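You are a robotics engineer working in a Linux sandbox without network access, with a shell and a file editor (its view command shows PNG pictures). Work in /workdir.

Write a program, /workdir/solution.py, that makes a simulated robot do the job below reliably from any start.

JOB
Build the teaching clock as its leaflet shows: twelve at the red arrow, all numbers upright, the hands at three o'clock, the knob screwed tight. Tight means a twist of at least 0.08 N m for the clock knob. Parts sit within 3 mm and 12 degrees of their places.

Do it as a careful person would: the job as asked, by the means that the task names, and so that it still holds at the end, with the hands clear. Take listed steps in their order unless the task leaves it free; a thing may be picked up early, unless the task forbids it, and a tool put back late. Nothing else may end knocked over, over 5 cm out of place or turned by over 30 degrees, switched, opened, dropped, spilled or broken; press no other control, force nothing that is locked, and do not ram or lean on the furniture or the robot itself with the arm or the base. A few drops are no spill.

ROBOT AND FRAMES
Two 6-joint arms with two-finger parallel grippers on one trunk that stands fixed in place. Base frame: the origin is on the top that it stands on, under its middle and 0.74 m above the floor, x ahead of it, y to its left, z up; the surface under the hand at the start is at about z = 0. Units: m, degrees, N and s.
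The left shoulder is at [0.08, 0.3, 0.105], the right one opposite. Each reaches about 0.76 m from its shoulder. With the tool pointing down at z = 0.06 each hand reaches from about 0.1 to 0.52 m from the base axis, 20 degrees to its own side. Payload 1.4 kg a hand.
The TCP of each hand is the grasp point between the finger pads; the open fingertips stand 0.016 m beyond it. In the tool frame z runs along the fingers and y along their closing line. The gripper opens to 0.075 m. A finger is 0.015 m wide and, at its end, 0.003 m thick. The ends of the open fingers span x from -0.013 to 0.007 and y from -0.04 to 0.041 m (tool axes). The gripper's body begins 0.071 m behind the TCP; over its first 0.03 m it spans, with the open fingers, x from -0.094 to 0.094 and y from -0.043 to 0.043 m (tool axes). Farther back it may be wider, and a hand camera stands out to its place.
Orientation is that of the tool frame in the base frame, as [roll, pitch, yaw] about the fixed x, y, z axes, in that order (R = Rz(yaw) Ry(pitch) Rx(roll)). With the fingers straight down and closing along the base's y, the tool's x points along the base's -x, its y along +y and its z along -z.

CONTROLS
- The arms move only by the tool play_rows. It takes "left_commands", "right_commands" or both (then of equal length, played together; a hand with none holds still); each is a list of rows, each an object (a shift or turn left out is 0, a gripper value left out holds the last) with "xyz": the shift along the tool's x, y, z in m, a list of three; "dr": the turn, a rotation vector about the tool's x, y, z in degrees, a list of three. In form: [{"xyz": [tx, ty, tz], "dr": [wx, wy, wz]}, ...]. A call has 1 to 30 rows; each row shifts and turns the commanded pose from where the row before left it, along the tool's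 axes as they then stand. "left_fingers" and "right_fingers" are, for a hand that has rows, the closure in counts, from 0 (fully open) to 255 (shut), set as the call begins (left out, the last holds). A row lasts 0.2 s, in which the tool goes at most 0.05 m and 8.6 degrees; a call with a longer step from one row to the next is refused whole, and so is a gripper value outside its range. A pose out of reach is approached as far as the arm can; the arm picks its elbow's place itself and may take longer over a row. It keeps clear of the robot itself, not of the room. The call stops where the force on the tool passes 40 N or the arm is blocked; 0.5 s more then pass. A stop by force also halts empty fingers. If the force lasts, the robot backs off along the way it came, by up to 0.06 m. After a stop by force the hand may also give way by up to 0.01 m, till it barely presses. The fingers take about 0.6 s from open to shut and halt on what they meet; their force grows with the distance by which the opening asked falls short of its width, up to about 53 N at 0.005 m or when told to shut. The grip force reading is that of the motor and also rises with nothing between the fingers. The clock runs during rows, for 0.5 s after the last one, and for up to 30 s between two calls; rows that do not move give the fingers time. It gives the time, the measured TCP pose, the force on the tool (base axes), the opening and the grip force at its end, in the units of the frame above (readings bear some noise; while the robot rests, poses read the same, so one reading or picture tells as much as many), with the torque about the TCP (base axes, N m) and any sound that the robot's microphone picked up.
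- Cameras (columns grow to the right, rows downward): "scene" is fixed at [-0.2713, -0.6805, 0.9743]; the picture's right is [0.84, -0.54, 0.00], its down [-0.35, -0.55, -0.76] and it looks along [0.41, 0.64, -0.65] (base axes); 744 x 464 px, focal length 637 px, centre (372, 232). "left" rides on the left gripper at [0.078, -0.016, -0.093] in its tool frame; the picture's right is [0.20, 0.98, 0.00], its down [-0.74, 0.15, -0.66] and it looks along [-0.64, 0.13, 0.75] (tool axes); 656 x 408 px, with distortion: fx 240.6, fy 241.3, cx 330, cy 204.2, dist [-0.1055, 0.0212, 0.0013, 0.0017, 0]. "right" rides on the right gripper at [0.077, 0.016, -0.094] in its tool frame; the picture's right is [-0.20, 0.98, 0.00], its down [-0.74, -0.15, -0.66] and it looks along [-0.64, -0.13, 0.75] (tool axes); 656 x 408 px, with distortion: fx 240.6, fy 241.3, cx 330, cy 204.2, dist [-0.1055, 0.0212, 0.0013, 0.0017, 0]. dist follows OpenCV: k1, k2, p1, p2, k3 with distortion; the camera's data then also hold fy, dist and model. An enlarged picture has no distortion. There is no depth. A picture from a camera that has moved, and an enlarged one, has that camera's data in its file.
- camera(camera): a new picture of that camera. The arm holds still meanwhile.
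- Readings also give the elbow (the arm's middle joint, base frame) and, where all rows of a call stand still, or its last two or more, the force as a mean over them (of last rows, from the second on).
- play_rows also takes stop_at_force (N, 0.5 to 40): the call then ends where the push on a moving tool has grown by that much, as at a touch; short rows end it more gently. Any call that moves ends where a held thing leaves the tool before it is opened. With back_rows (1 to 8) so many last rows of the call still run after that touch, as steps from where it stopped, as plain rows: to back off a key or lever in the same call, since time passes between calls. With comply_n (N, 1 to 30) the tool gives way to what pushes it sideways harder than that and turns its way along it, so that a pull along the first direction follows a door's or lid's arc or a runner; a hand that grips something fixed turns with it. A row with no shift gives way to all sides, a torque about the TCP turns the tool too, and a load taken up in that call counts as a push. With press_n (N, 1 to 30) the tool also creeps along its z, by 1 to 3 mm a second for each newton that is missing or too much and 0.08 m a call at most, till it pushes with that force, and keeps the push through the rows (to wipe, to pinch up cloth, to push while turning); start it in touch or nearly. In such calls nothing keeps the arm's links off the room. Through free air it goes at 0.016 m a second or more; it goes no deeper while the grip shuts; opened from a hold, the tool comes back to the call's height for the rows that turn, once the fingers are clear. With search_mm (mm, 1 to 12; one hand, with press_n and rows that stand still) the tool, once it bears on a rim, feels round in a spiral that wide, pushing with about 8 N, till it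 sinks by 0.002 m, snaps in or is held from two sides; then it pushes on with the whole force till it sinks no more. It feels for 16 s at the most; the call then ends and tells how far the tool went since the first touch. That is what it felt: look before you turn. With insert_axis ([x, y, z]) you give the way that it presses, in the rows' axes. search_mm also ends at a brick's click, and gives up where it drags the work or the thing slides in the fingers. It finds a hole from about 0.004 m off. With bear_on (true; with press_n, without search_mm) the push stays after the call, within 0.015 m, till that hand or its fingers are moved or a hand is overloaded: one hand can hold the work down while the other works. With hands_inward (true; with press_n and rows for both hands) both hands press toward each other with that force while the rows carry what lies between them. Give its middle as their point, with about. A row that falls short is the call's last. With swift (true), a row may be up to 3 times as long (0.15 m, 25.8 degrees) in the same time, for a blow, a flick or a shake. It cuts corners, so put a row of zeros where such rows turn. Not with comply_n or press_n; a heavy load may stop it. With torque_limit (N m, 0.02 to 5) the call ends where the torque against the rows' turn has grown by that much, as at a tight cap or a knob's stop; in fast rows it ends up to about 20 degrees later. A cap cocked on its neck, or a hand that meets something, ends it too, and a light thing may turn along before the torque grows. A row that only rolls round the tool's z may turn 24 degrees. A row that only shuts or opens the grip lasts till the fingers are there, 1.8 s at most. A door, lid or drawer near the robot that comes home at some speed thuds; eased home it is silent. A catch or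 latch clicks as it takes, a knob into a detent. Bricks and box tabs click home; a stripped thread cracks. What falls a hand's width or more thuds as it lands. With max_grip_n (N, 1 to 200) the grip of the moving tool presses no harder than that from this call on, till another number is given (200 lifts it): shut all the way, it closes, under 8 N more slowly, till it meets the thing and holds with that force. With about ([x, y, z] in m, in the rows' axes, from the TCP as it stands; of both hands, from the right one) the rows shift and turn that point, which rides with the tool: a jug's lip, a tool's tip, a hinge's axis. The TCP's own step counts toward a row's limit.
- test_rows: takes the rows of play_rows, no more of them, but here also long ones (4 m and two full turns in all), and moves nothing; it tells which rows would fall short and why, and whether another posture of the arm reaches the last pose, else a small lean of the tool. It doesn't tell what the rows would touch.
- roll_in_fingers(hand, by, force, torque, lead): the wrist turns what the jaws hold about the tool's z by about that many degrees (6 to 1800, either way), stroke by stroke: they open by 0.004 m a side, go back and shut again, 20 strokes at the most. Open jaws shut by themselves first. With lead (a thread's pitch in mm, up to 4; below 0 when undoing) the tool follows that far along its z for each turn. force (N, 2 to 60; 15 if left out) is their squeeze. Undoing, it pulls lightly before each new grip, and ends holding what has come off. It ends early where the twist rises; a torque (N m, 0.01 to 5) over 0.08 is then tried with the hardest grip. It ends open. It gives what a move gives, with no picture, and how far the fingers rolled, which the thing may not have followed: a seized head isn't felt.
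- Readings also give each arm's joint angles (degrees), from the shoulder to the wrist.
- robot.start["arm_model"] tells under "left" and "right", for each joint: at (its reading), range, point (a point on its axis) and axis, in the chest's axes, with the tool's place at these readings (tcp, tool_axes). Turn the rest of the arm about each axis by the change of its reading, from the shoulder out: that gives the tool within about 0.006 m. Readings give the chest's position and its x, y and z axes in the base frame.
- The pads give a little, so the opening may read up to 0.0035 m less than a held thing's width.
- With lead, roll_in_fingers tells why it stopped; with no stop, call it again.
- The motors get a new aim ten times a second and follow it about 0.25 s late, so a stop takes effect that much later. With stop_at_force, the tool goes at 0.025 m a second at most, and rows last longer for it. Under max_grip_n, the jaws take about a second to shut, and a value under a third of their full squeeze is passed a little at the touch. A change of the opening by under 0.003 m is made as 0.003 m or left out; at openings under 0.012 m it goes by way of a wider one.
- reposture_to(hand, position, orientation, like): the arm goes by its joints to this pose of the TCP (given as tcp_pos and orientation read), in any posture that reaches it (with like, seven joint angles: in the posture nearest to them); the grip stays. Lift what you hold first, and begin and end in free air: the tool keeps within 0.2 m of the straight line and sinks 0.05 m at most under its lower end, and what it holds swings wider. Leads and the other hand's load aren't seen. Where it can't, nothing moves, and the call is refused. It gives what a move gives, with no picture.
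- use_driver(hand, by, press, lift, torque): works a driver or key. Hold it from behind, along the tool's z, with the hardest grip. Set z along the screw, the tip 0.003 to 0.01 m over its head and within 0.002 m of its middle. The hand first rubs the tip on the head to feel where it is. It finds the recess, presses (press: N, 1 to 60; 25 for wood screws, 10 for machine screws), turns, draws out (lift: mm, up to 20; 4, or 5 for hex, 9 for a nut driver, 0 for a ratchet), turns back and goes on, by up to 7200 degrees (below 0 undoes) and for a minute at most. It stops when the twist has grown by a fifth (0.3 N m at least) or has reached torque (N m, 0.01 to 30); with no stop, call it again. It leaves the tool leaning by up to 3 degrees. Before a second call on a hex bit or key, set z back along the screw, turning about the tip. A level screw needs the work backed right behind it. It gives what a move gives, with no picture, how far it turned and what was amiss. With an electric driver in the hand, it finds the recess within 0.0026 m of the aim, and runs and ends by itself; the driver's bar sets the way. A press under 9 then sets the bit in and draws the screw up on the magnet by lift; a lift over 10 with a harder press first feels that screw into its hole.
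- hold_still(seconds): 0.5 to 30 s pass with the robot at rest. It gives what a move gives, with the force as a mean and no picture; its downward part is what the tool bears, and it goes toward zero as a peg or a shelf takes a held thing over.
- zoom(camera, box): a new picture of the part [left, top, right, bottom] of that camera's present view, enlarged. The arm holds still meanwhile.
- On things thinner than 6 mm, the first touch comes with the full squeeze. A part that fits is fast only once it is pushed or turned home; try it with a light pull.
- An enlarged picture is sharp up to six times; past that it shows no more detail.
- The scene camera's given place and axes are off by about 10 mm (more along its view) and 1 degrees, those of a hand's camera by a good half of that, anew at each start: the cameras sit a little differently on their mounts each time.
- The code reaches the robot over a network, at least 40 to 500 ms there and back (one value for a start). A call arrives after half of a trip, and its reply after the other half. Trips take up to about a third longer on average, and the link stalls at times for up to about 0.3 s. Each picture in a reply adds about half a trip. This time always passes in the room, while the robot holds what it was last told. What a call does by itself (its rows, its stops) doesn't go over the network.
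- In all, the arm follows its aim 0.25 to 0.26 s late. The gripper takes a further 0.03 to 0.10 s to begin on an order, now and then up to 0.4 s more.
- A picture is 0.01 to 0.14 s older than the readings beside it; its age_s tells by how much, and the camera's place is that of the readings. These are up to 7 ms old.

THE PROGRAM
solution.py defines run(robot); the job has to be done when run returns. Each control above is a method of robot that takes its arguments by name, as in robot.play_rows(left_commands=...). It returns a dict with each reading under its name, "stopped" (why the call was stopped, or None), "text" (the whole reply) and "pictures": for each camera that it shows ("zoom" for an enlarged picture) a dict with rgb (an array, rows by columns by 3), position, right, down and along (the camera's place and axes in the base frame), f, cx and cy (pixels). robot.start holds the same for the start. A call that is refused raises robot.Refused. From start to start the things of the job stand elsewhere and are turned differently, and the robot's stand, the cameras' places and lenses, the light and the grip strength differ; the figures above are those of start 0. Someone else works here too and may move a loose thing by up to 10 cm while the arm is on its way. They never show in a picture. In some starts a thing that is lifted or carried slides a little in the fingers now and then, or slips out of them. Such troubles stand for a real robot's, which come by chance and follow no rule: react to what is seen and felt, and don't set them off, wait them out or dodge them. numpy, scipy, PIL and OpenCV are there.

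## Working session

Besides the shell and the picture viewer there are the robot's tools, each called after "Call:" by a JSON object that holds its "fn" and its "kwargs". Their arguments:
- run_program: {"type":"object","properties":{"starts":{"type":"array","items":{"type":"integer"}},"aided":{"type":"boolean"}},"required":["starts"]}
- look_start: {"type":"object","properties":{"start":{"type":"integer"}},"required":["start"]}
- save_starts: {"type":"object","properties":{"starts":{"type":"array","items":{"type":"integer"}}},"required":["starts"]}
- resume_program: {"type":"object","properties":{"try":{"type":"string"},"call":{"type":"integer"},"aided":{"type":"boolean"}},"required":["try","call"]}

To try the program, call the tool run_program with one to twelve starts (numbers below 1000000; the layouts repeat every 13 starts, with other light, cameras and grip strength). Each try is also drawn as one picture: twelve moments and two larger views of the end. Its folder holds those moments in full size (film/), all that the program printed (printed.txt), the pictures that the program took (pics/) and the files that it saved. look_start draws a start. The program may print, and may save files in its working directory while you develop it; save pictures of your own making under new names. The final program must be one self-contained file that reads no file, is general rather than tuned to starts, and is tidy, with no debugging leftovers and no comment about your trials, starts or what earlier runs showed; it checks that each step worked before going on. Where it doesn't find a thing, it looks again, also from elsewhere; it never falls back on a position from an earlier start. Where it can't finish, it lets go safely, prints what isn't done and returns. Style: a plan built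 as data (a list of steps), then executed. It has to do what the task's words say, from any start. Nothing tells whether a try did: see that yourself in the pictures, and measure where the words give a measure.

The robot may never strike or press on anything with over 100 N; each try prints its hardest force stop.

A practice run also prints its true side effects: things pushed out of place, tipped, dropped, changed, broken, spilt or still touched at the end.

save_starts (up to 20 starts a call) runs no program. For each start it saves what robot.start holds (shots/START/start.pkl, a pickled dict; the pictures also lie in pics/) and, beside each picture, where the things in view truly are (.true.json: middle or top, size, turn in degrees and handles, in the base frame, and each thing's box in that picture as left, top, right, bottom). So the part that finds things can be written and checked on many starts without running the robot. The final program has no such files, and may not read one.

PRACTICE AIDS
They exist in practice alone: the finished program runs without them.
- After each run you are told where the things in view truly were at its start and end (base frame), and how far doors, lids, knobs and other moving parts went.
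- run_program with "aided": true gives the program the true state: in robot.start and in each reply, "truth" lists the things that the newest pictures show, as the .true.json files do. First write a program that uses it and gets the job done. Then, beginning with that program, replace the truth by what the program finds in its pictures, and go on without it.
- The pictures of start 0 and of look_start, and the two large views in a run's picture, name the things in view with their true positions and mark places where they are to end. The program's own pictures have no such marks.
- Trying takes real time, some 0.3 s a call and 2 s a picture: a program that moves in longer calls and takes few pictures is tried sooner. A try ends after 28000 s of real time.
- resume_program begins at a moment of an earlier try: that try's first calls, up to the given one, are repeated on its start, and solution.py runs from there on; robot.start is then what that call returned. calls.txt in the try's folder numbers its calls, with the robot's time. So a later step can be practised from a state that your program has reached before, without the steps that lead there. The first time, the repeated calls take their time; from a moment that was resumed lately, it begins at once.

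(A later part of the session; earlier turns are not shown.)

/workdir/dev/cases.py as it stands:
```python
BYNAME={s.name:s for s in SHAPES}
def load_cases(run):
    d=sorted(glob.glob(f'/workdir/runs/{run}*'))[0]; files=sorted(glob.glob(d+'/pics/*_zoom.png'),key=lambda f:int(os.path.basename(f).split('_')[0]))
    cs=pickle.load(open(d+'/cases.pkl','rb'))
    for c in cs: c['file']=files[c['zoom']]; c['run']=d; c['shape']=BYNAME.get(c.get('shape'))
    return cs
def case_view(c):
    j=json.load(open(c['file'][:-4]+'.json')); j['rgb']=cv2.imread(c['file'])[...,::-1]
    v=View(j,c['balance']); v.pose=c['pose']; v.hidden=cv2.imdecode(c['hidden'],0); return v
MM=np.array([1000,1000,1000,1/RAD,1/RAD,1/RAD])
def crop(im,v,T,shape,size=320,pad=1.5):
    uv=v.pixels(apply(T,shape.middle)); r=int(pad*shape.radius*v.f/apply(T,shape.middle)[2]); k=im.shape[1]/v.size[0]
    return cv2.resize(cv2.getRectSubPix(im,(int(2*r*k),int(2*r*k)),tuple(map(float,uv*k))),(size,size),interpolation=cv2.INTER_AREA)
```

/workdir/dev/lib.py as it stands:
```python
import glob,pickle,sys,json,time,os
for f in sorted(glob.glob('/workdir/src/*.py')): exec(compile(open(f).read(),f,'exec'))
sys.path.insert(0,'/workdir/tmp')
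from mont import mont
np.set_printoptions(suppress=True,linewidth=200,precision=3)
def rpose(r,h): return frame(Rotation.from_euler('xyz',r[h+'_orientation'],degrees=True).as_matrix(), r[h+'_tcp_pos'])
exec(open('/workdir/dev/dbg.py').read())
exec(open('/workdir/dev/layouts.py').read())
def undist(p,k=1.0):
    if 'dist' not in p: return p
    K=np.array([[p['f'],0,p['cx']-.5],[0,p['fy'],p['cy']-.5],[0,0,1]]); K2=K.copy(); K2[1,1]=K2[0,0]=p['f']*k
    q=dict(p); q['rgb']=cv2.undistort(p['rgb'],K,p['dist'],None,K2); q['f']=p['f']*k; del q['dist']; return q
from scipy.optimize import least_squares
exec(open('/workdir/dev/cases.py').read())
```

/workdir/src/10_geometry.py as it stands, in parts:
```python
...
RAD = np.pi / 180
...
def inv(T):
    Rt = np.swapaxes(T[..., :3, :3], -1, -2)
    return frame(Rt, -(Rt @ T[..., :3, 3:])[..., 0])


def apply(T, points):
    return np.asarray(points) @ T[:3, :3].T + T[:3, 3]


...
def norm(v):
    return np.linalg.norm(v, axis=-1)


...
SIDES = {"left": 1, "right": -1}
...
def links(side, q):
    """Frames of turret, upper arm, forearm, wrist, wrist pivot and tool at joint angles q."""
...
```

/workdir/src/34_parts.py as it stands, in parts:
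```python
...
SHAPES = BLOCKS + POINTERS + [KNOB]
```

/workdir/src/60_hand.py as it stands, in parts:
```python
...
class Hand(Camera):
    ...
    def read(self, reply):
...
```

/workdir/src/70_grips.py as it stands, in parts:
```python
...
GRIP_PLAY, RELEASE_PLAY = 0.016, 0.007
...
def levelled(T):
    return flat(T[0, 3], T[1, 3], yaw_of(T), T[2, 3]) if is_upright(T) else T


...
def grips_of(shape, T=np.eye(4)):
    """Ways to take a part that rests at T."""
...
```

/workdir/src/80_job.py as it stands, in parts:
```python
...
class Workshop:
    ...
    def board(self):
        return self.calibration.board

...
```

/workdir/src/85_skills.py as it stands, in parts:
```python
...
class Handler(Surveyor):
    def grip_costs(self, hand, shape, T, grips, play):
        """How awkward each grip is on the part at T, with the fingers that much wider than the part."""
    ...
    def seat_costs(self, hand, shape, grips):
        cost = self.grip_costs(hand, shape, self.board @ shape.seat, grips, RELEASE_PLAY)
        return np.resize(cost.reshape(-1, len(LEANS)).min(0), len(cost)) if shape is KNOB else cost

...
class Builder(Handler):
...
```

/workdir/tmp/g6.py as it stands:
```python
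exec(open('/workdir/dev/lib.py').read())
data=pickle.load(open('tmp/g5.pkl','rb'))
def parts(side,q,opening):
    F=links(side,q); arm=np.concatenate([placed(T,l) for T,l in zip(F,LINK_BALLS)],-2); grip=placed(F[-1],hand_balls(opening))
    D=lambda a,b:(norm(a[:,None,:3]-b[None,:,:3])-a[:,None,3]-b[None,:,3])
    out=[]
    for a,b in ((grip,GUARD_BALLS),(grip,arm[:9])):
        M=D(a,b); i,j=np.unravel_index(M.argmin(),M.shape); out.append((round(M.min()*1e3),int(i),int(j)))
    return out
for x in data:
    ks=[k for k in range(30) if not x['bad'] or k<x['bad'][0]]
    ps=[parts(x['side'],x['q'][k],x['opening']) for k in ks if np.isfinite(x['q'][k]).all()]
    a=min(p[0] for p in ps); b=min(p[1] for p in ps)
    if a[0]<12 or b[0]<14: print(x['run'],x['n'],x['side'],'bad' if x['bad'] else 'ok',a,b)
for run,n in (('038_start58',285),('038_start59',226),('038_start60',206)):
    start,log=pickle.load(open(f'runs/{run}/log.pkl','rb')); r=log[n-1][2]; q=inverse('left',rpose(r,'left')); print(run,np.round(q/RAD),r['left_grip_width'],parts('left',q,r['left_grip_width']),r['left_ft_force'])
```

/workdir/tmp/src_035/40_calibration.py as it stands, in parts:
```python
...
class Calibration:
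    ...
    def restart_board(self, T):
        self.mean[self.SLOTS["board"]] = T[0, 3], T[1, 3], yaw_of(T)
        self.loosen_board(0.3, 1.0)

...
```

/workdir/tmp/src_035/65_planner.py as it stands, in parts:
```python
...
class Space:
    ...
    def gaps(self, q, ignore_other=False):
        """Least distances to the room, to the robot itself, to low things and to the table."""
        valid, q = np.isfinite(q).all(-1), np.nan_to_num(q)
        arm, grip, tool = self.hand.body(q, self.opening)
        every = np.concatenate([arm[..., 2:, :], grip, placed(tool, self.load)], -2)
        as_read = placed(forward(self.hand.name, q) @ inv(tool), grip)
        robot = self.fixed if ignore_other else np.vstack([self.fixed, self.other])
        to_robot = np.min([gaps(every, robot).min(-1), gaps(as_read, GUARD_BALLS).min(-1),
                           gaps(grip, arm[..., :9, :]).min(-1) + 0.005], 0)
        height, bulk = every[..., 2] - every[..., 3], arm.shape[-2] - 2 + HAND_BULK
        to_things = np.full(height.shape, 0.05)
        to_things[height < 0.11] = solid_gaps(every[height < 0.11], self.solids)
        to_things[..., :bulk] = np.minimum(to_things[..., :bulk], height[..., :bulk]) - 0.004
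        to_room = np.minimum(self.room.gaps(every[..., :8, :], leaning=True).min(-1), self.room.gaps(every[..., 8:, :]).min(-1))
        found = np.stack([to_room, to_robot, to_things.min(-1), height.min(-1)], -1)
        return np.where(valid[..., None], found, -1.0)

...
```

```bash
cd /workdir && cat dev/dry.py; head -c 600 dev/layouts.py; cat >> tmp/g6.py <<'EOF'
print('camera in turret frame')
for x in data:
    ks=[(x['bad'][0],'BAD')] if x['bad'] else [(29,'ok')]
    for k,l in ks:
        q=x['q'][k]
        if not np.isfinite(q).all(): continue
        F=links(x['side'],q); s=SIDES[x['side']]; p=apply(inv(F[0])@F[-1],(0.081,-0.016*s,-0.101))
        if norm(p)<0.125: print(l,x['run'],x['n'],np.round(p*1e3*(1,s,1)),'upper',np.round(apply(inv(F[1])@F[-1],(0.081,-0.016*s,-0.101))*1e3*(1,s,1)),np.round(q/RAD))
EOF
python tmp/g6.py | sed -n '/camera in/,$p' | sort
```

```text
# kinematic dry run, pictures are grey
import sys,pickle; src=open('/workdir/solution.py').read(); exec(compile(src,'solution.py','exec'))
exec(open('/workdir/dev/layouts.py').read().replace('NAMES','NM'))
class Dry:
    Refused=RuntimeError; echo=1
    def __init__(s,n):
        s.start=pickle.load(open(f'/workdir/shots/{n}/start.pkl','rb')); s.start['truth']=list(truth_of(n).values()); s.r=dict(s.start); s.r['pictures']={}; s.r['stopped']=None; s.r['text']=''
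    def play_rows(s,**k):
        for h in SIDES:
            T=frame(Rotation.from_euler('xyz',s.r[h+'_orientation'],degrees=True).as_matrix(),s.r[h+'_tcp_pos'])
            for row in k.get(h+'_commands',[]):
                assert norm(np.array(row['xyz']))<=0.05 and norm(np.array(row['dr']))<=8.6; T=T@nudge(np.r_[row['xyz'],np.array(row['dr'])*RAD])
            s.r[h+'_tcp_pos']=T[:3,3]; s.r[h+'_orientation']=Rotation.from_matrix(T[:3,:3]).as_euler('xyz',degrees=True)
            if h+'_fingers' in k: s.r[h+'_grip_width']=0.075*(1-k[h+'_fingers']/255)
        return dict(s.r)
import json,glob
NAMES={f'number {w} block':i+1 for i,w in enumerate('one two three four five six seven eight nine ten eleven twelve'.split())}
NAMES.update({'hour hand':'hour','minute hand':'minute','clock knob':'knob','clock board':'board'})
def truth_of(start):
    out={}
    for f in glob.glob(f'/workdir/shots/{start}/pics/*.true.json'):
        for t in json.load(open(f))['things']: out[NAMES.get(t['name'],t['name'])]=t
    return out
BAD 035_start32 249 [70. 35. 47.] upper [50. 35. 47.] [-14.   1. 136.  65.  98. -19.]
BAD 037_start52 232 [38. 56. 39.] upper [30. 56. 31.] [ 26. -20. 144.  62.  94. -31.]
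BAD 037_start52 235 [51. 48. 55.] upper [40. 48. 49.] [ 31. -10. 139.  66.  98. -26.]
BAD 037_start57 227 [69. 28. 43.] upper [54. 28. 37.] [-86.  -7. 136.  62.  95. -18.]
BAD 038_start58 286 [29. -4. 90.] upper [46. -4. 77.] [-21. -25. 132.  76. 102.   1.]
BAD 038_start58 288 [67. 35. 50.] upper [48. 35. 50.] [-14.  -0. 136.  66.  98. -19.]
BAD 038_start59 229 [ 73. -14.  61.] upper [ 52. -14.  62.] [  8.   1. 133.  70.  88.  -2.]
camera in turret frame
ok 033_start0 214 [ 90. -26.  41.] upper [ 62. -26.  53.] [ 15.  10. 132.  66.  87.   3.]
ok 033_start0 222 [ 53. -81.  46.] upper [ 37. -81.  42.] [  8.  -6. 145.  66.  81.  27.]
ok 033_start0 231 [51. 59. 38.] upper [37. 59. 32.] [ 44.  -9. 143.  61. 100. -30.]
ok 033_start0 235 [40. 59. 31.] upper [29. 59. 22.] [ 35. -19. 145.  59.  95. -32.]
ok 033_start3 189 [ 90. -20.  36.] upper [ 68. -20.  38.] [ 72.   2. 132.  62.  90.   2.]
ok 033_start4 99 [77. 50. 44.] upper [58. 50. 43.] [ 42.  -1. 136.  62. 101. -25.]
ok 034_start4 123 [78. 51. 44.] upper [59. 51. 42.] [ 42.  -1. 136.  62. 101. -26.]
ok 035_start30 111 [ 88. -54.  37.] upper [ 66. -54.  40.] [ 10.   3. 134.  63.  86.  16.]
ok 035_start30 361 [101.  49.  31.] upper [81. 49. 30.] [ 90.  -1. 133.  57.  97. -27.]
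ok 035_start31 238 [87. 29. 45.] upper [69. 29. 41.] [-87.  -3. 132.  62.  96. -18.]
ok 035_start31 247 [90. 24. 51.] upper [66. 24. 56.] [-84.   4. 130.  66.  97. -14.]
ok 035_start32 250 [ 79. -44.  44.] upper [ 57. -44.  46.] [-41.   2. 135.  65.  88.  12.]
ok 035_start32 66 [ 70. -82.  45.] upper [ 54. -82.  40.] [ -8.  -5. 141.  64.  82.  28.]
ok 036_start39 1396 [ 85. -62.  42.] upper [ 66. -62.  40.] [ 59.  -2. 136.  62.  83.  18.]
ok 036_start39 1400 [ 81. -63.  35.] upper [ 62. -63.  33.] [ 57.  -2. 138.  60.  83.  19.]
ok 037_start52 228 [40. 58. 31.] upper [29. 58. 23.] [ 26. -19. 145.  60.  95. -32.]
ok 037_start52 236 [ 63. -75.  43.] upper [ 49. -75.  36.] [-22.  -8. 141.  62.  81.  24.]
ok 037_start53 105 [ 82. -33.  48.] upper [ 61. -33.  50.] [ 65.   2. 133.  66.  87.   6.]
ok 037_start55 139 [111. -27.  20.] upper [ 93. -27.  12.] [ 64.  -5. 132.  51.  90.   5.]
ok 037_start55 362 [ 81. -81. -12.] upper [ 50. -81. -37.] [-49. -25. 147.  62. 111.  56.]
ok 037_start57 228 [91. 25. 53.] upper [67. 25. 57.] [-84.   4. 130.  67.  97. -15.]
ok 037_start59 373 [ 73. -28.  55.] upper [ 52. -28.  57.] [ 38.   2. 134.  68.  86.   3.]
ok 037_start59 419 [46. 72. 40.] upper [36. 72. 31.] [ 30. -16. 144.  63.  94. -40.]
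ok 037_start59 427 [61. 47. 52.] upper [43. 47. 50.] [ 29.  -3. 138.  67.  96. -26.]
ok 038_start56 105 [ 84. -13.  40.] upper [ 62. -13.  44.] [ 23.   3. 133.  64.  92.  -0.]
ok 038_start56 308 [87. 54. 20.] upper [70. 54.  7.] [ 85. -11. 138.  52.  92. -31.]
ok 038_start58 66 [ 67. -82.  48.] upper [ 52. -82.  43.] [ -8.  -6. 141.  66.  82.  28.]
ok 038_start59 185 [ 75. -29.  53.] upper [ 53. -29.  55.] [ 38.   2. 134.  68.  85.   4.]
ok 038_start59 218 [65. 48. 53.] upper [47. 48. 51.] [ 29.  -2. 137.  67.  96. -26.]
ok 038_start59 230 [ 74. -52.  54.] upper [ 54. -52.  54.] [ -6.   0. 136.  67.  82.  13.]
ok 038_start60 125 [113.  19.  14.] upper [94. 19.  6.] [ 77.  -5. 132.  49.  88. -17.]
ok 038_start60 183 [ 75. -94.  32.] upper [ 62. -94.  16.] [ -6. -16. 144.  58.  83.  36.]
ok 038_start60 90 [ 92. -29.  49.] upper [ 70. -29.  53.] [ 81.   3. 130.  66.  86.   4.]
ok 038_start62 352 [102. -10.  17.] upper [ 83. -10.  13.] [ 31.  -2. 133.  52.  87.  -4.]
ok 038_start62 386 [ 92. -82.  -3.] upper [ 67. -82. -27.] [ 13. -20. 145.  50.  98.  40.]
ok 038_start64 104 [70. 71. 22.] upper [54. 71.  6.] [  3. -18. 142.  56.  89. -42.]
ok 038_start64 89 [54. 60. 43.] upper [39. 60. 38.] [ 49.  -7. 142.  63.  99. -31.]
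```

```bash
cd /workdir && cat > dev/world.py <<'EOF'
exec(open('/workdir/dev/lib.py').read())
RUNS={0:'037_start52',1:'037_start53',2:'038_start54',3:'037_start55',4:'038_start56',5:'037_start57',6:'038_start58',7:'038_start59',8:'038_start60',9:'037_start61',10:'038_start62',11:'038_start63',12:'038_start64'}
class Still:
    Refused=RuntimeError
    def __init__(s,n): s.start=pickle.load(open(f'/workdir/runs/{RUNS[n]}/log.pkl','rb'))[0]
def world(n):
    b=Builder(Still(n)); r=pickle.load(open(f'/workdir/runs/{RUNS[n]}/room.pkl','rb')); R=b.room
    R.height,R.cleared,R.table,R.seen=r['height'],r['cleared'],r['table'],r['indoors']; R.distance=None
    cs=load_cases(RUNS[n])
    b.calibration.restart_board([c for c in cs if c['kind']=='board'][12]['T']); b.board_known=True; R.focus=b.board[:2,3]
    for c in cs:
        if c['kind']=='part' and c['shape'] not in b.loose: b.loose[c['shape']]=c['T']
    for h in b.hands: h.q=RAD*np.array([-60,-12,105,75,90,0]); h.calibrated=True
    return b
EOF
cat > tmp/feas3.py <<'EOF'
exec(open('/workdir/dev/world.py').read())
for n in range(13):
    b=world(n); out=[]
    for s in SHAPES:
        if s not in b.loose: continue
        T=levelled(b.loose[s]); g=grips_of(s,T)
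        c=min(b.grip_costs(h,s,T,g,GRIP_PLAY).min() for h in b.hands); u=min(b.seat_costs(h,s,g).min() for h in b.hands)
        if c>2.5 or u>2.5: out.append(f'{s.name}:{c:.1f}/{u:.1f}')
        del b.loose[s]; b.seated.append(s)
    print(n,len(b.seated),out)
EOF
python tmp/feas3.py; sed -i 's/gaps(grip, arm\[..., :9, :\]).min(-1) + 0.005\]/gaps(grip, arm[..., :9, :]).min(-1)]/' src/65_planner.py; python tmp/feas3.py
```

```text
0 15 ['block 7:3.9/0.8']
1 15 ['block 1:2.8/1.3']
2 15 ['block 2:3.9/1.2', 'block 3:0.2/2.7']
3 15 ['hour hand:inf/1.9']
4 15 ['block 1:3.6/1.2', 'block 2:3.0/1.2', 'block 3:8.0/1.6', 'block 6:inf/0.8', 'block 8:4.8/0.8', 'minute hand:inf/2.2']
5 15 ['block 10:2.8/0.8', 'block 11:6.8/0.8', 'minute hand:2.6/2.2', 'knob:3.2/0.0']
6 15 []
7 15 ['block 3:5.1/0.8', 'block 6:3.7/0.8']
8 15 []
9 15 ['block 2:inf/0.8', 'block 8:3.2/0.8', 'block 9:inf/0.8', 'minute hand:inf/2.2', 'knob:2.6/0.0']
10 15 ['block 11:0.0/3.0', 'block 12:0.1/2.9']
11 15 ['block 9:3.2/0.8']
12 15 ['block 6:2.6/0.8', 'block 10:2.6/0.8']
0 15 ['block 7:inf/0.8']
1 15 ['block 1:2.8/1.3', 'block 2:2.9/0.8']
2 15 ['block 2:3.9/1.2', 'block 3:0.2/2.7']
3 15 ['hour hand:inf/1.9']
4 15 ['block 1:3.6/1.2', 'block 2:3.5/1.2', 'block 3:8.0/1.6', 'block 6:inf/0.8', 'block 8:4.8/0.8', 'minute hand:inf/2.2']
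5 15 ['block 10:2.8/0.8', 'block 11:6.8/0.8', 'minute hand:2.6/2.2', 'knob:3.2/0.0']
6 15 ['block 10:3.3/0.8']
7 15 ['block 3:5.1/0.8', 'block 6:3.7/0.8', 'block 7:2.6/0.8']
8 15 []
9 15 ['block 2:inf/0.8', 'block 8:3.2/0.8', 'block 9:inf/0.8', 'minute hand:inf/2.2', 'knob:2.6/0.0']
10 15 ['block 11:0.0/3.0', 'block 12:0.1/2.9']
11 15 ['block 9:3.2/0.8']
12 15 ['block 6:2.6/0.8', 'block 10:2.6/0.8']
```

```bash
cd /workdir && ls && wc -l src/*.py && ls runs | tail -20
```

```text
dev
pics
runs
shots
solution.py
src
src_old
start0
tmp
   156 src/10_geometry.py
    67 src/15_body.py
    62 src/20_kit.py
    62 src/21_numerals.py
   281 src/30_vision.py
    82 src/32_fingers.py
   152 src/34_parts.py
   107 src/40_calibration.py
   159 src/50_room.py
   302 src/55_finding.py
   255 src/60_hand.py
    99 src/65_planner.py
   124 src/70_grips.py
   206 src/80_job.py
   238 src/82_survey.py
   489 src/85_skills.py
    65 src/90_plan.py
  2906 total
035_start28
035_start30
035_start31
035_start32
036_start39
036_start47
037_start52
037_start53
037_start55
037_start57
037_start59
037_start61
038_start54
038_start56
038_start58
038_start59
038_start60
038_start62
038_start63
038_start64
```

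```bash
cd /workdir && cat src/85_skills.py
```

```text
# ---------------------------------------------------------------------------
# Handling the parts
# ---------------------------------------------------------------------------

HARDEST_GRIP = 200
RELAY_COST, RAKE_COST, AWKWARD = 2.2, 4.0, 8.0
PUSH_LENGTH, PUSH_GAP = 0.05, 0.014
RAKE_LEAN = 42 * RAD


class Stroke(NamedTuple):
    cost: float
    pose: np.ndarray  # of the tool, behind the part
    direction: np.ndarray
    aside: float  # how far along the part's length it is pushed


class Handler(Surveyor):
    def grip_costs(self, hand, shape, T, grips, play):
        """How awkward each grip is on the part at T, with the fingers that much wider than the part."""
        poses = T[..., None, :, :] @ np.array([grip.pose for grip in grips])
        widths = np.round([grip.width for grip in grips], 3)
        cost = np.zeros(poses.shape[:-2]) + [grip.cost for grip in grips]
        for width in set(widths):
            space = self.space(hand, width + play, [shape])
            cost[..., widths == width] += posture_cost(space, poses[..., widths == width, :, :], self.shunned)
        return cost

    def seat_costs(self, hand, shape, grips):
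        cost = self.grip_costs(hand, shape, self.board @ shape.seat, grips, RELEASE_PLAY)
        return np.resize(cost.reshape(-1, len(LEANS)).min(0), len(cost)) if shape is KNOB else cost

    def is_awkward(self, shape):
        """Finds the part, and tells whether it lies where it is hard to grip."""
        self.search([shape], 7)
        if shape not in self.loose:
            raise Trouble(f"the {shape.name} is not found")
        T = levelled(self.loose[shape])
        grips = grips_of(shape, T)
        return not grips or all(self.grip_costs(hand, shape, T, grips, GRIP_PLAY).min() + len(self.shunned) > AWKWARD
                                for hand in self.hands)

    def bring_near(self, shape, rakes=POINTERS):
        """Moves a part that is hard to grip to a better place, with the fingers or with one of the rakes."""
        for number in range(10):
            if shape in self.seated or not self.is_awkward(shape):
                return
            if number == 0:
                self.inspect(shape)
                continue
            slides = self.slides(shape)
            tools = [(rake, inv(grip_at(np.zeros(2), np.pi / 2, RAKE_LEAN, 0.001)))
                     for rake in rakes if rake is not shape and rake in self.loose and not self.is_awkward(rake)]
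            options = [(stroke.cost + RAKE_COST * bool(tool), hand, tool, stroke) for hand in self.hands
                       for tool in [None, *tools] for stroke in self.strokes(hand, shape, slides, tool)]
            if not options:
                return
            _, hand, tool, stroke = min(options, key=lambda option: option[0])
            if tool:
                self.rake(hand, shape, tool[0])
            else:
                self.push(hand, shape, stroke)

    def rake(self, hand, shape, rake):
        """Takes a clock hand by its hub, draws the part nearer with its blade, and puts it down again."""
        self.fetch(rake, lambda taker, _, grips: np.where(rake_grips(grips) & (taker is hand), 0, np.inf))
        for _ in range(6):
            strokes = self.is_awkward(shape) and list(self.strokes(hand, shape, self.slides(shape), hand.load))
            if not strokes:
                break
            self.push(hand, shape, min(strokes, key=lambda stroke: stroke.cost))
        self.put_down(hand)

    def fetch(self, shape, use_costs=None):
        """Takes the part in a grip that suits its use, which is to be seated unless told; gives the hand."""
        relayed = False
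        for _ in range(10):
            self.bring_near(shape, [] if use_costs else POINTERS)
            if shape not in self.loose:
                continue
            T = levelled(self.loose[shape])
            grips = grips_of(shape, T)
            choices = [(hand, grip) for hand in self.hands for grip in grips]
            take = use = np.full(max(len(choices), 1), np.inf)
            if grips:
                take = np.concatenate([self.grip_costs(hand, shape, T, grips, GRIP_PLAY) for hand in self.hands])
            if grips and is_upright(T):
                use = np.concatenate([(use_costs or self.seat_costs)(hand, shape, grips) for hand in self.hands])
            if np.isinf(take.min()):
                raise Trouble(f"the {shape.name} is out of reach")
            if (take + use).min() < take.min() + use.min() + (20 if relayed else RELAY_COST + 4 * bool(use_costs)):
                hand, grip = choices[(take + use).argmin()]
                if self.pick(hand, shape, grip):
                    return hand
            else:
                tilts = np.array([best_leans(inv(grip.pose))[1][0] for _, grip in choices])
                hand, grip = choices[(take + 12 * tilts).argmin()]
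                if self.pick(hand, shape, grip):
                    self.put_down(hand, use_costs)
                    relayed = True
        raise Trouble(f"the {shape.name} can't be taken")

    def inspect(self, shape):
        """Looks at a part and at what is round it from near by."""
        points = cube(apply(self.loose[shape], shape.middle), shape.radius + 0.04)
        hand = self.watch(points, 0.2)
        self.look(hand)
        self.see_part(self.snap(hand, points), shape)

    def sight_part(self, hand, shape, margin):
        """Looks at a loose part from over it; tells whether it lies about as was thought."""
        before = self.loose[shape]
        view = self.snap(hand, cube(apply(before, shape.middle), shape.radius + margin))
        if not self.see_part(view, shape):
            return False
        if margin > 0.02:
            self.identify(view, [colour for colour in BLOCK_COLOURS[:6] if colour != shape.colour], enlarge=False)
        if shape is KNOB:
            self.loose[shape] = flat(*self.loose[shape][:2, 3], yaw_of(before), self.loose[shape][2, 3])
        change = step_of(inv(before) @ self.loose[shape])
        return norm(change[:2]) < 0.025 and norm(change[3:]) < 20 * RAD

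    def pick(self, hand, shape, grip):
        """Takes the part up; tells whether it was there to be taken in that way."""
        def goal():
            return levelled(self.loose[shape]) @ grip.pose

        top = apply(self.loose[shape], shape.corners)[:, 2].max()
        hover = shifted(goal(), dz=max(HOVER, top + 0.02 - goal()[2, 3] + FINGER_END))
        self.go(hand, hand.solve(hover), min(grip.width + 0.03, FULL_OPENING), hand.solve(goal()))
        hand.wait(4)
        if not self.sight_part(hand, shape, 0.035):
            return False
        if not np.isfinite(self.grip_costs(hand, shape, levelled(self.loose[shape]), [grip], GRIP_PLAY)[0]):
            return False
        self.shunned.append((hand.name, hand.solve(goal())))
        hand.reach(shifted(goal(), dz=top + 0.008 - goal()[2, 3] + FINGER_END), 0.003, opening=grip.width + GRIP_PLAY)
        if not self.sight_part(hand, shape, 0.01):
            hand.rise(0.015)
            return False
        hand.reach(goal(), 0.002, pace=0.2)
        hand.wait(4, opening=0.0, max_grip_n=HARDEST_GRIP)
        if abs(hand.opening - grip.width + 0.001) > 0.004:
            raise Trouble(f"the fingers missed the {shape.name}")
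        self.shunned.pop()
        lifted = shifted(goal(), dz=HOVER)
        held = inv(hand.pose) @ self.loose.pop(shape)
        hand.load = shape, shifted(held, dy=-apply(held, shape.middle * (shape in BLOCKS))[1])
        self.see_load(self.snap(hand, cube(apply(hand.pose @ held, shape.middle), shape.radius + 0.008)), hand, fresh=True)
        hand.reach(lifted, 0.005)
        return True

    def elbow_room(self, shape, points):
        """How far the part would be from everything else, with its middle at these points of the table."""
        spheres = lift(lift(points, 0.0), shape.radius)
        sides = [solid[1:][np.arange(FACES + 1) % FACES] for solid in self.solids([shape])]
        return np.min([solid_gaps(spheres, sides), self.room.gaps(spheres), gaps(spheres, FEET_BALLS)], 0)

    def free_spots(self, shape):
        """Places on the table, well within its edges, where there is room for the part and the fingers."""
        points = MAP[::3, ::3][(self.room.inland & (norm(MAP - self.board[:2, 3]) < 0.38))[::3, ::3]]
        return points[self.elbow_room(shape, points) > 0.025]

    def retake_costs(self, shape, poses, use_costs):
        """How awkward it would be to take the part from these poses in one of the best grips for its use."""
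        grips = grips_of(shape)
        cost = np.full(len(poses), 30.0)
        for hand in self.hands:
            use = use_costs(hand, shape, grips)
            for k in np.argsort(use)[:3]:
                space = self.space(hand, grips[k].width + GRIP_PLAY)
                cost = np.minimum(cost, use[k] + posture_cost(space, poses @ grips[k].pose))
        return cost

    def put_down(self, hand, use_costs=None):
        """Sets the held part on the table, as upright as can be, where it is easy to take again."""
        shape, held = hand.load
        self.see_load(self.snap(hand, cube(apply(hand.pose @ held, shape.middle), shape.radius + 0.02)), hand)
        held = hand.load[1]
        spots = self.free_spots(shape)
        places = np.array([flat(*spot, yaw) for spot in spots for yaw in np.arange(12) * 30 * RAD]).reshape(-1, 4, 4)
        for lean in best_leans(held)[0]:
            rest = tool_pose(np.zeros(3), 0.0, lean) @ held
            rest = shifted(rest, *-apply(rest, shape.middle)[:2], -apply(rest, shape.corners)[:, 2].min())
            space = self.space(hand, hand.opening + GRIP_PLAY)
            cost = posture_cost(space, places @ rest @ inv(held), self.shunned) + 2 * norm(places[:, :2, 3] - hand.pose[:2, 3])
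            best = np.argsort(cost)[:min(np.isfinite(cost).sum(), 400)]
            if len(best):
                break
        else:
            raise Trouble(f"there is no place to put the {shape.name} down")
        cost = cost[best]
        if is_upright(rest):
            cost += self.retake_costs(shape, places[best] @ levelled(rest), use_costs or self.seat_costs)
        place = places[best[cost.argmin()]] @ rest
        goal = shifted(place @ inv(held), dz=0.001)
        self.go(hand, hand.solve(shifted(goal, dz=HOVER)), onward=hand.solve(goal))
        hand.glide([goal], 0.15, stop_at_force=TOUCH)
        self.let_go(hand)
        if is_upright(place):
            self.note(shape, flat(*place[:2, 3], yaw_of(place)))
        else:
            self.lose(shape, place[:3, 3])

    def let_go(self, hand):
        hand.wait(3, opening=hand.opening + RELEASE_PLAY)
        hand.load = None
        hand.rise(HOVER)

    def slides(self, shape):
        """Directions in which the part can slide over free table to where it can be gripped, with their costs."""
        T = levelled(self.loose[shape])
        directions, lengths = lift(heading(np.arange(24) * 15 * RAD), 0.0), np.arange(31) * 0.01
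        shifts = lengths[:, None, None] * directions
        places = (apply(T, shape.middle) + shifts)[..., :2]
        room = self.elbow_room(shape, places)
        good = (np.minimum.accumulate(room) > np.minimum(room[0], 0.005) - 0.003) & self.room.inland[cell_of(places)]
        good &= ((np.arange(len(lengths)) % 4 == 0) & (lengths > 0))[:, None]
        grips = grips_of(shape, T)
        if not grips:  # a clock hand on its edge falls flat when it is pushed across
            return [(direction, 0.0) for direction in directions[good[4] & (abs(directions @ T[:3, 2]) > 0.8)]]
        grips = grips[::5 if len(grips) > 100 else 1]
        cost = np.full(good.shape, np.inf)
        if good.any():
            take = [self.grip_costs(hand, shape, frame(p=shifts[good]) @ T, grips, GRIP_PLAY) for hand in self.hands]
            cost[good] = np.min(take, (0, 2)) + 25 * norm(shifts[good])
        return [(direction, least) for direction, least in zip(directions, cost.min(0)) if np.isfinite(least)]

    def behind(self, shape, direction, aside):
        """Where the pusher's end goes down to push the part in that direction, so far along its length."""
        T = self.loose[shape]
        pieces = [apply(T, piece) for piece in shape.pieces]
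        line = apply(T, shape.middle + (0, aside, 0)) - np.arange(0.08, 0, -0.001)[:, None] * direction
        line[:, 2] = max(np.vstack(pieces)[:, 2].max() - 0.014, T[2, 3] * is_upright(T) + 0.003)
        return line[np.argmax(solid_gaps(lift(line, PUSH_GAP), [standing_solid(piece) for piece in pieces]) < 0)]

    def strokes(self, hand, shape, slides, load):
        """The best ways for the hand, shut or with that rake, to push the part along each of the slides."""
        held, opening = ([load[0]], np.ptp(load[0].corners[:, 0])) if load else ([], 0.0)
        spaces = [self.space(hand, opening, held + pushed, load) for pushed in ([], [shape])]
        toward = -SIDES[hand.name] * hand.turret_toward(self.loose[shape][:3, 3])
        attitudes = pushing_poses(self.random, toward, load, 6000)
        for direction, slide_cost in sorted(slides, key=lambda slide: slide[1]):
            for aside in (0.0, 0.5 * shape.radius)[:1 + (shape in POINTERS)]:
                poses = frame(p=self.behind(shape, direction, aside)) @ attitudes
                q = hand.solve(poses)
                poses = poses[usable(q) & (q[:, 2] > MIN_BEND + 6 * RAD)][:150]
                cost = posture_cost(spaces[0], poses, self.shunned) + 3 * (1 + poses[:, 2, 2]) + 150 * aside
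                poses, cost = poses[np.isfinite(cost)], cost[np.isfinite(cost)]
                cost += posture_cost(spaces[1], frame(p=PUSH_LENGTH * direction) @ poses, self.shunned)
                if np.isfinite(cost).any():
                    yield Stroke(slide_cost + cost.min(), poses[cost.argmin()], direction, aside)

    def push(self, hand, shape, stroke):
        """Pushes the part a little way over the table, and looks where it has got to."""
        before, planned = self.loose[shape], self.behind(shape, stroke.direction, stroke.aside)
        hand.wait(3, opening=0.0)
        self.go(hand, hand.solve(shifted(stroke.pose, dz=HOVER)), onward=hand.solve(stroke.pose))
        self.shunned.append((hand.name, hand.solve(stroke.pose)))
        self.sight_part(hand, shape, 0.035)
        self.loose.setdefault(shape, before)
        start = shifted(stroke.pose, *self.behind(shape, stroke.direction, stroke.aside) - planned)
        if norm((start - stroke.pose)[:3, 3]) > 0.025:
            return
        hand.glide([shifted(start, dz=0.02), start], 0.1)
        hand.glide([shifted(start, *PUSH_LENGTH * stroke.direction)], 0.1)
        hand.glide([shifted(start, *(PUSH_LENGTH - 0.008) * stroke.direction + (0, 0, up)) for up in (0.004, HOVER)], 0.2)
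        self.loose[shape] = shifted(self.loose[shape], *(PUSH_LENGTH - PUSH_GAP + 0.004) * stroke.direction)
        self.shunned.clear()
        self.sight_part(hand, shape, 0.05)

    def recover(self):
        """Leaves both hands empty and up off the table."""
        for hand in self.hands:
            if hand.load:
                hand.wait(2)
                if hand.opening < 0.006:
                    self.lose(hand.load[0], hand.pose[:3, 3])
                    hand.load = None
            if hand.pose[2, 3] < FINGER_END + POST_TOP:
                if hand.load:
                    hand.rise(HOVER)
                else:
                    self.let_go(hand)
            if hand.load:
                self.put_down(hand)


# ---------------------------------------------------------------------------
# Building the clock
# ---------------------------------------------------------------------------

THREAD_PITCH, THREAD_LENGTH = 0.001, 0.003
KNOB_OPENING, LONGEST_STROKE = 0.036, 160 * RAD


class Builder(Handler):
    def sight_seat(self, hand, sunk=0.0):
        """Looks at the held part and the board; gives the part's pose in the board's frame."""
        for _ in range(2):
            shape, held = hand.load
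            view = self.snap(hand, cube((hand.pose @ held)[:3, 3], 0.065))
            if not self.see_load(view, hand, sunk) and (hand.opening < 0.006 or not sunk):
                raise Trouble(f"the {shape.name} is not seen in the fingers")
            fit = self.see_board(view) or self.see_board(self.look(hand))
            if fit:
                return inv(fit.pose) @ hand.grip @ hand.load[1]
        return None

    def carried_to(self, hand, now, aim):
        """The tool's pose that takes the held part from now to aim, both in the board's frame."""
        return self.board @ aim @ inv(now) @ inv(self.board) @ hand.pose

    def seating_trouble(self, hand, words):
        """Shuns the posture in which the held part was to be seated."""
        shape, held = hand.load
        self.shunned.append((hand.name, hand.solve(self.board @ shape.seat @ inv(held))))
        return Trouble(f"the {shape.name} {words}")

    def turned_seat(self, hand):
        """The held part's seat in the board's frame, the knob's turned to suit the arm."""
        shape, held = hand.load
        seats = np.array([shape.seat])
        if shape is KNOB:
            seats = np.array([shape.seat @ flat(0, 0, yaw, THREAD_LENGTH) for yaw in np.arange(24) * 15 * RAD])
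        poses = self.board @ seats @ inv(held)
        cost = posture_cost(self.space(hand, hand.opening + 0.002), flat(0, 0, 0, 0.002) @ poses)
        if np.isinf(cost.min()):
            raise self.seating_trouble(hand, "can't be seated as it is held")
        return seats[(cost + abs(np.nan_to_num(hand.solve(poses)[:, 5]))).argmin()]

    def align(self, hand, mouth):
        """Brings the held part to just over the mouth of its seat, by eye; gives the seat and the tool's pose."""
        now = None
        for _ in range(8):
            seat = self.turned_seat(hand)
            aim = shifted(seat, dz=mouth + 0.005 - seat[2, 3])
            miss = step_of(inv(aim) @ (inv(self.board) @ hand.pose @ hand.load[1] if now is None else now))
            if norm(miss[:2]) > 0.012 or norm(miss[3:]) > 35 * RAD:
                over = self.board @ shifted(seat, dz=max(mouth + 0.015, POST_TOP + 0.009) - seat[2, 3])
                self.go(hand, hand.solve(over @ inv(hand.load[1])), onward=hand.solve(self.board @ aim @ inv(hand.load[1])))
            elif now is not None:
                if norm(miss[:2]) < 0.0025 and abs(miss[2]) < 0.003 and norm(miss[3:]) < 2 * RAD:
                    return seat, self.carried_to(hand, now, aim)
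                hand.reach(self.carried_to(hand, now, aim), 0.003, pace=0.2)
            now = self.sight_seat(hand)
            if now is None:
                self.find_board()
        raise self.seating_trouble(hand, "does not come over its place")

    def insert(self, hand):
        """Lowers the held part into its seat; where it meets a rim, tries again a little to the side."""
        shape = hand.load[0]
        mouth, play = (BOARD_TOP, 0.003) if shape in BLOCKS else (POST_TOP, 0.006)
        for _ in range(3):
            seat, goal = self.align(hand, mouth)
            depth = mouth - seat[2, 3]
            hand.glide([shifted(goal, dz=-0.002), shifted(goal, dz=-depth - 0.0065)], 0.06, stop_at_force=TOUCH)
            for taps_left in range(4, -1, -1):
                self.calibration.loosen_board(0.002, RAD)
                now = self.sight_seat(hand, depth + 0.001 if shape in BLOCKS else 1e-4)
                if now is None:
                    raise Trouble("the board is not seen")
                miss = step_of(inv(seat) @ now)
                if norm(miss[:2]) < play and miss[2] < 0.003 and (shape not in BLOCKS or norm(miss[3:]) < 4 * RAD):
                    return
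                if not taps_left or norm(miss[:2]) > 0.006 or norm(miss[3:]) > 4 * RAD:
                    break
                aside = -(self.board @ seat)[:2, :2] @ miss[:2]
                hand.tap(lift(unit(aside) * np.clip(norm(aside), 0.0012, 0.003), -miss[2] - 0.002))
            hand.reach(goal, 0.003, pace=0.15)
        raise self.seating_trouble(hand, "does not go into its place")

    def seat(self, shape):
        if shape in self.seated:
            return
        hand = self.fetch(shape)
        self.insert(hand)
        self.let_go(hand)
        self.seated.append(shape)
        self.check([shape], hand)

    def check(self, shapes=None, hand=None):
        """Makes sure that the parts sit in their places; those that don't count as loose again."""
        found = self.sight_seated(list(self.seated) if shapes is None else shapes, hand)
        astray = [shape for shape, offset in found.items() if not is_home(shape, offset)]
        for shape in astray:
            self.lose(shape, (self.board @ shape.seat)[:3, 3])
        if astray:
            raise Trouble("out of place: " + ", ".join(shape.name for shape in astray))
        return found

    def orbit(self, hand, start, angle, pace, drop=0.0, **options):
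        """Turns the tool, from start in the board's frame, about the post; tells why it stopped, if it did."""
        shares = np.linspace(0, 1, int(abs(angle) / (3 * RAD)) + 2)
        q = hand.solve(np.array([self.board @ flat(0, 0, share * angle, -share * drop) @ start for share in shares]))
        if not (joint_margin(q) > 0).all():
            raise Trouble(f"the {hand.name} arm has no room to turn")
        return hand.play(rows_through(np.concatenate([[hand.aim], forward(hand.name, q)]), pace), **options)

    def plan_strokes(self):
        """The hand, its grip on the knob, and the first and last yaw of the longest clockwise stroke."""
        yaws = -np.arange(144) * 5 * RAD
        options = []
        for hand in self.hands:
            space = self.space(hand, KNOB_OPENING, [KNOB])
            for lean in LEANS:
                poses = np.array([self.board @ KNOB.seat @ flat(0, 0, yaw) @ knob_grip(lean) for yaw in yaws[:72]])
                q, cost = hand.solve(poses), np.tile(posture_cost(space, poses, self.shunned), 2)
                smooth = np.tile(abs(q - np.roll(q, 1, 0)).max(1) < 0.4, 2) & (cost < 3.5)
                for first in np.flatnonzero(cost[:72] < 3.5):
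                    count = np.argmin(np.append(smooth[first + 1:][:round(LONGEST_STROKE / (5 * RAD))], False))
                    merit = count - 4 * cost[first:first + count + 1].mean() - abs(lean) / (2 * RAD) - hand.parked
                    options += [(merit, hand, knob_grip(lean), yaws[first], yaws[first + count])] * int(count >= 6)
        if not options:
            raise Trouble("no hand can turn the knob")
        return max(options, key=lambda option: option[0])[1:]

    def tighten(self):
        """Screws the knob down, stroke by stroke, until it resists three times running and is at its seat."""
        def pose(yaw):
            return KNOB.seat @ flat(0, 0, yaw, THREAD_LENGTH / 2) @ grip

        self.seat(KNOB)
        hand, grip, first, last = self.plan_strokes()
        start = self.board @ pose(first)
        self.go(hand, hand.solve(shifted(start, dz=0.025)), KNOB_OPENING + 0.01, hand.solve(start))
        yaw, total, stalls, firm = first, 0.0, 0, False
        while total < 4 * np.pi * THREAD_LENGTH / THREAD_PITCH and stalls < 3:
            self.calibration.loosen_board(0.001, RAD)
            self.sight_board(hand, cube(apply(self.board, (0, 0, 0.04)), 0.06))
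            hand.reach(self.board @ pose(yaw), 0.002, pace=0.2, opening=KNOB_OPENING)
            hand.wait(6, opening=0.0, max_grip_n=20 if firm else 15)
            if hand.opening < KNOB.radius:
                raise Trouble("the knob is not between the fingers")
            stroke = max(last - yaw, -45 * RAD) if firm else last - yaw
            firm = bool(self.orbit(hand, pose(yaw), stroke, 0.25 if firm else 0.7, -stroke / (2 * np.pi) * THREAD_PITCH,
                                   torque_limit=0.15 if firm else 0.1))
            turned = -stroke - wrap(yaw_of(inv(self.board) @ hand.pose @ inv(grip)) - yaw - stroke)
            yaw, total = yaw - turned, total + abs(turned)
            stalls = stalls + 1 if firm and turned < 15 * RAD else 0
            hand.wait(3, opening=KNOB_OPENING)
            if stalls < 3 and yaw - last < min(40 * RAD, first - last - 5 * RAD):
                self.orbit(hand, pose(yaw), first - yaw, 1.0)
                yaw = first
        hand.rise(HOVER)
        if self.check([KNOB], hand)[KNOB][2, 3] > THREAD_LENGTH / 2:
            raise Trouble("the knob does not come down")

    def turn_pointer(self, shape, angle):
        """Takes the blade loosely between the fingers and turns it about the post by that angle."""
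        point = np.array([0, 0.7 * shape.length])
        lowest = 0.003 if shape is HOUR_HAND else 0.001
        grips = [Grip(grip_at(point, yaw, lean, lowest), 0.015, (lean / (22 * RAD)) ** 2)
                 for yaw in (np.pi / 2, -np.pi / 2) for lean in LEANS]
        now = shape.seat @ flat(0, 0, -angle)
        cost = [sum(self.grip_costs(hand, shape, self.board @ T, grips, play) for T in (now, shape.seat) for play in (0, 0.014))
                for hand in self.hands]
        side, k = np.unravel_index(np.argmin(cost), np.shape(cost))
        if np.isinf(cost[side][k]):
            raise Trouble(f"no hand can turn the {shape.name}")
        hand, start = self.hands[side], now @ grips[k].pose
        self.go(hand, hand.solve(shifted(self.board @ start, dz=HOVER)), 0.029, hand.solve(self.board @ start))
        self.sight_board(hand, cube(apply(self.board, (0, 0, 0.04)), 0.07))
        hand.reach(self.board @ start, 0.002, pace=0.2)
        hand.wait(3, opening=0.015)
        self.orbit(hand, start, angle, 0.1)
        hand.wait(3, opening=0.029)
        hand.rise(HOVER)
        self.calibration.loosen_board(0.002, 3 * RAD)

    def set_pointers(self):
        """Turns the hands to three o'clock where the knob has dragged them along."""
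        for _ in range(4):
            found = self.sight_seated(POINTERS)
            if not all(is_home(shape, found[shape]) for shape in POINTERS):
                raise Trouble("the clock's hands are not seen on the post")
            shape = max(POINTERS, key=lambda pointer: abs(yaw_of(found[pointer])))
            if abs(yaw_of(found[shape])) < 6 * RAD:
                return
            self.turn_pointer(shape, -yaw_of(found[shape]))
            self.tighten()
        raise Trouble("the clock's hands do not stay at three o'clock")

    def withdraw(self):
        for hand in self.hands:
            self.park(hand)
```

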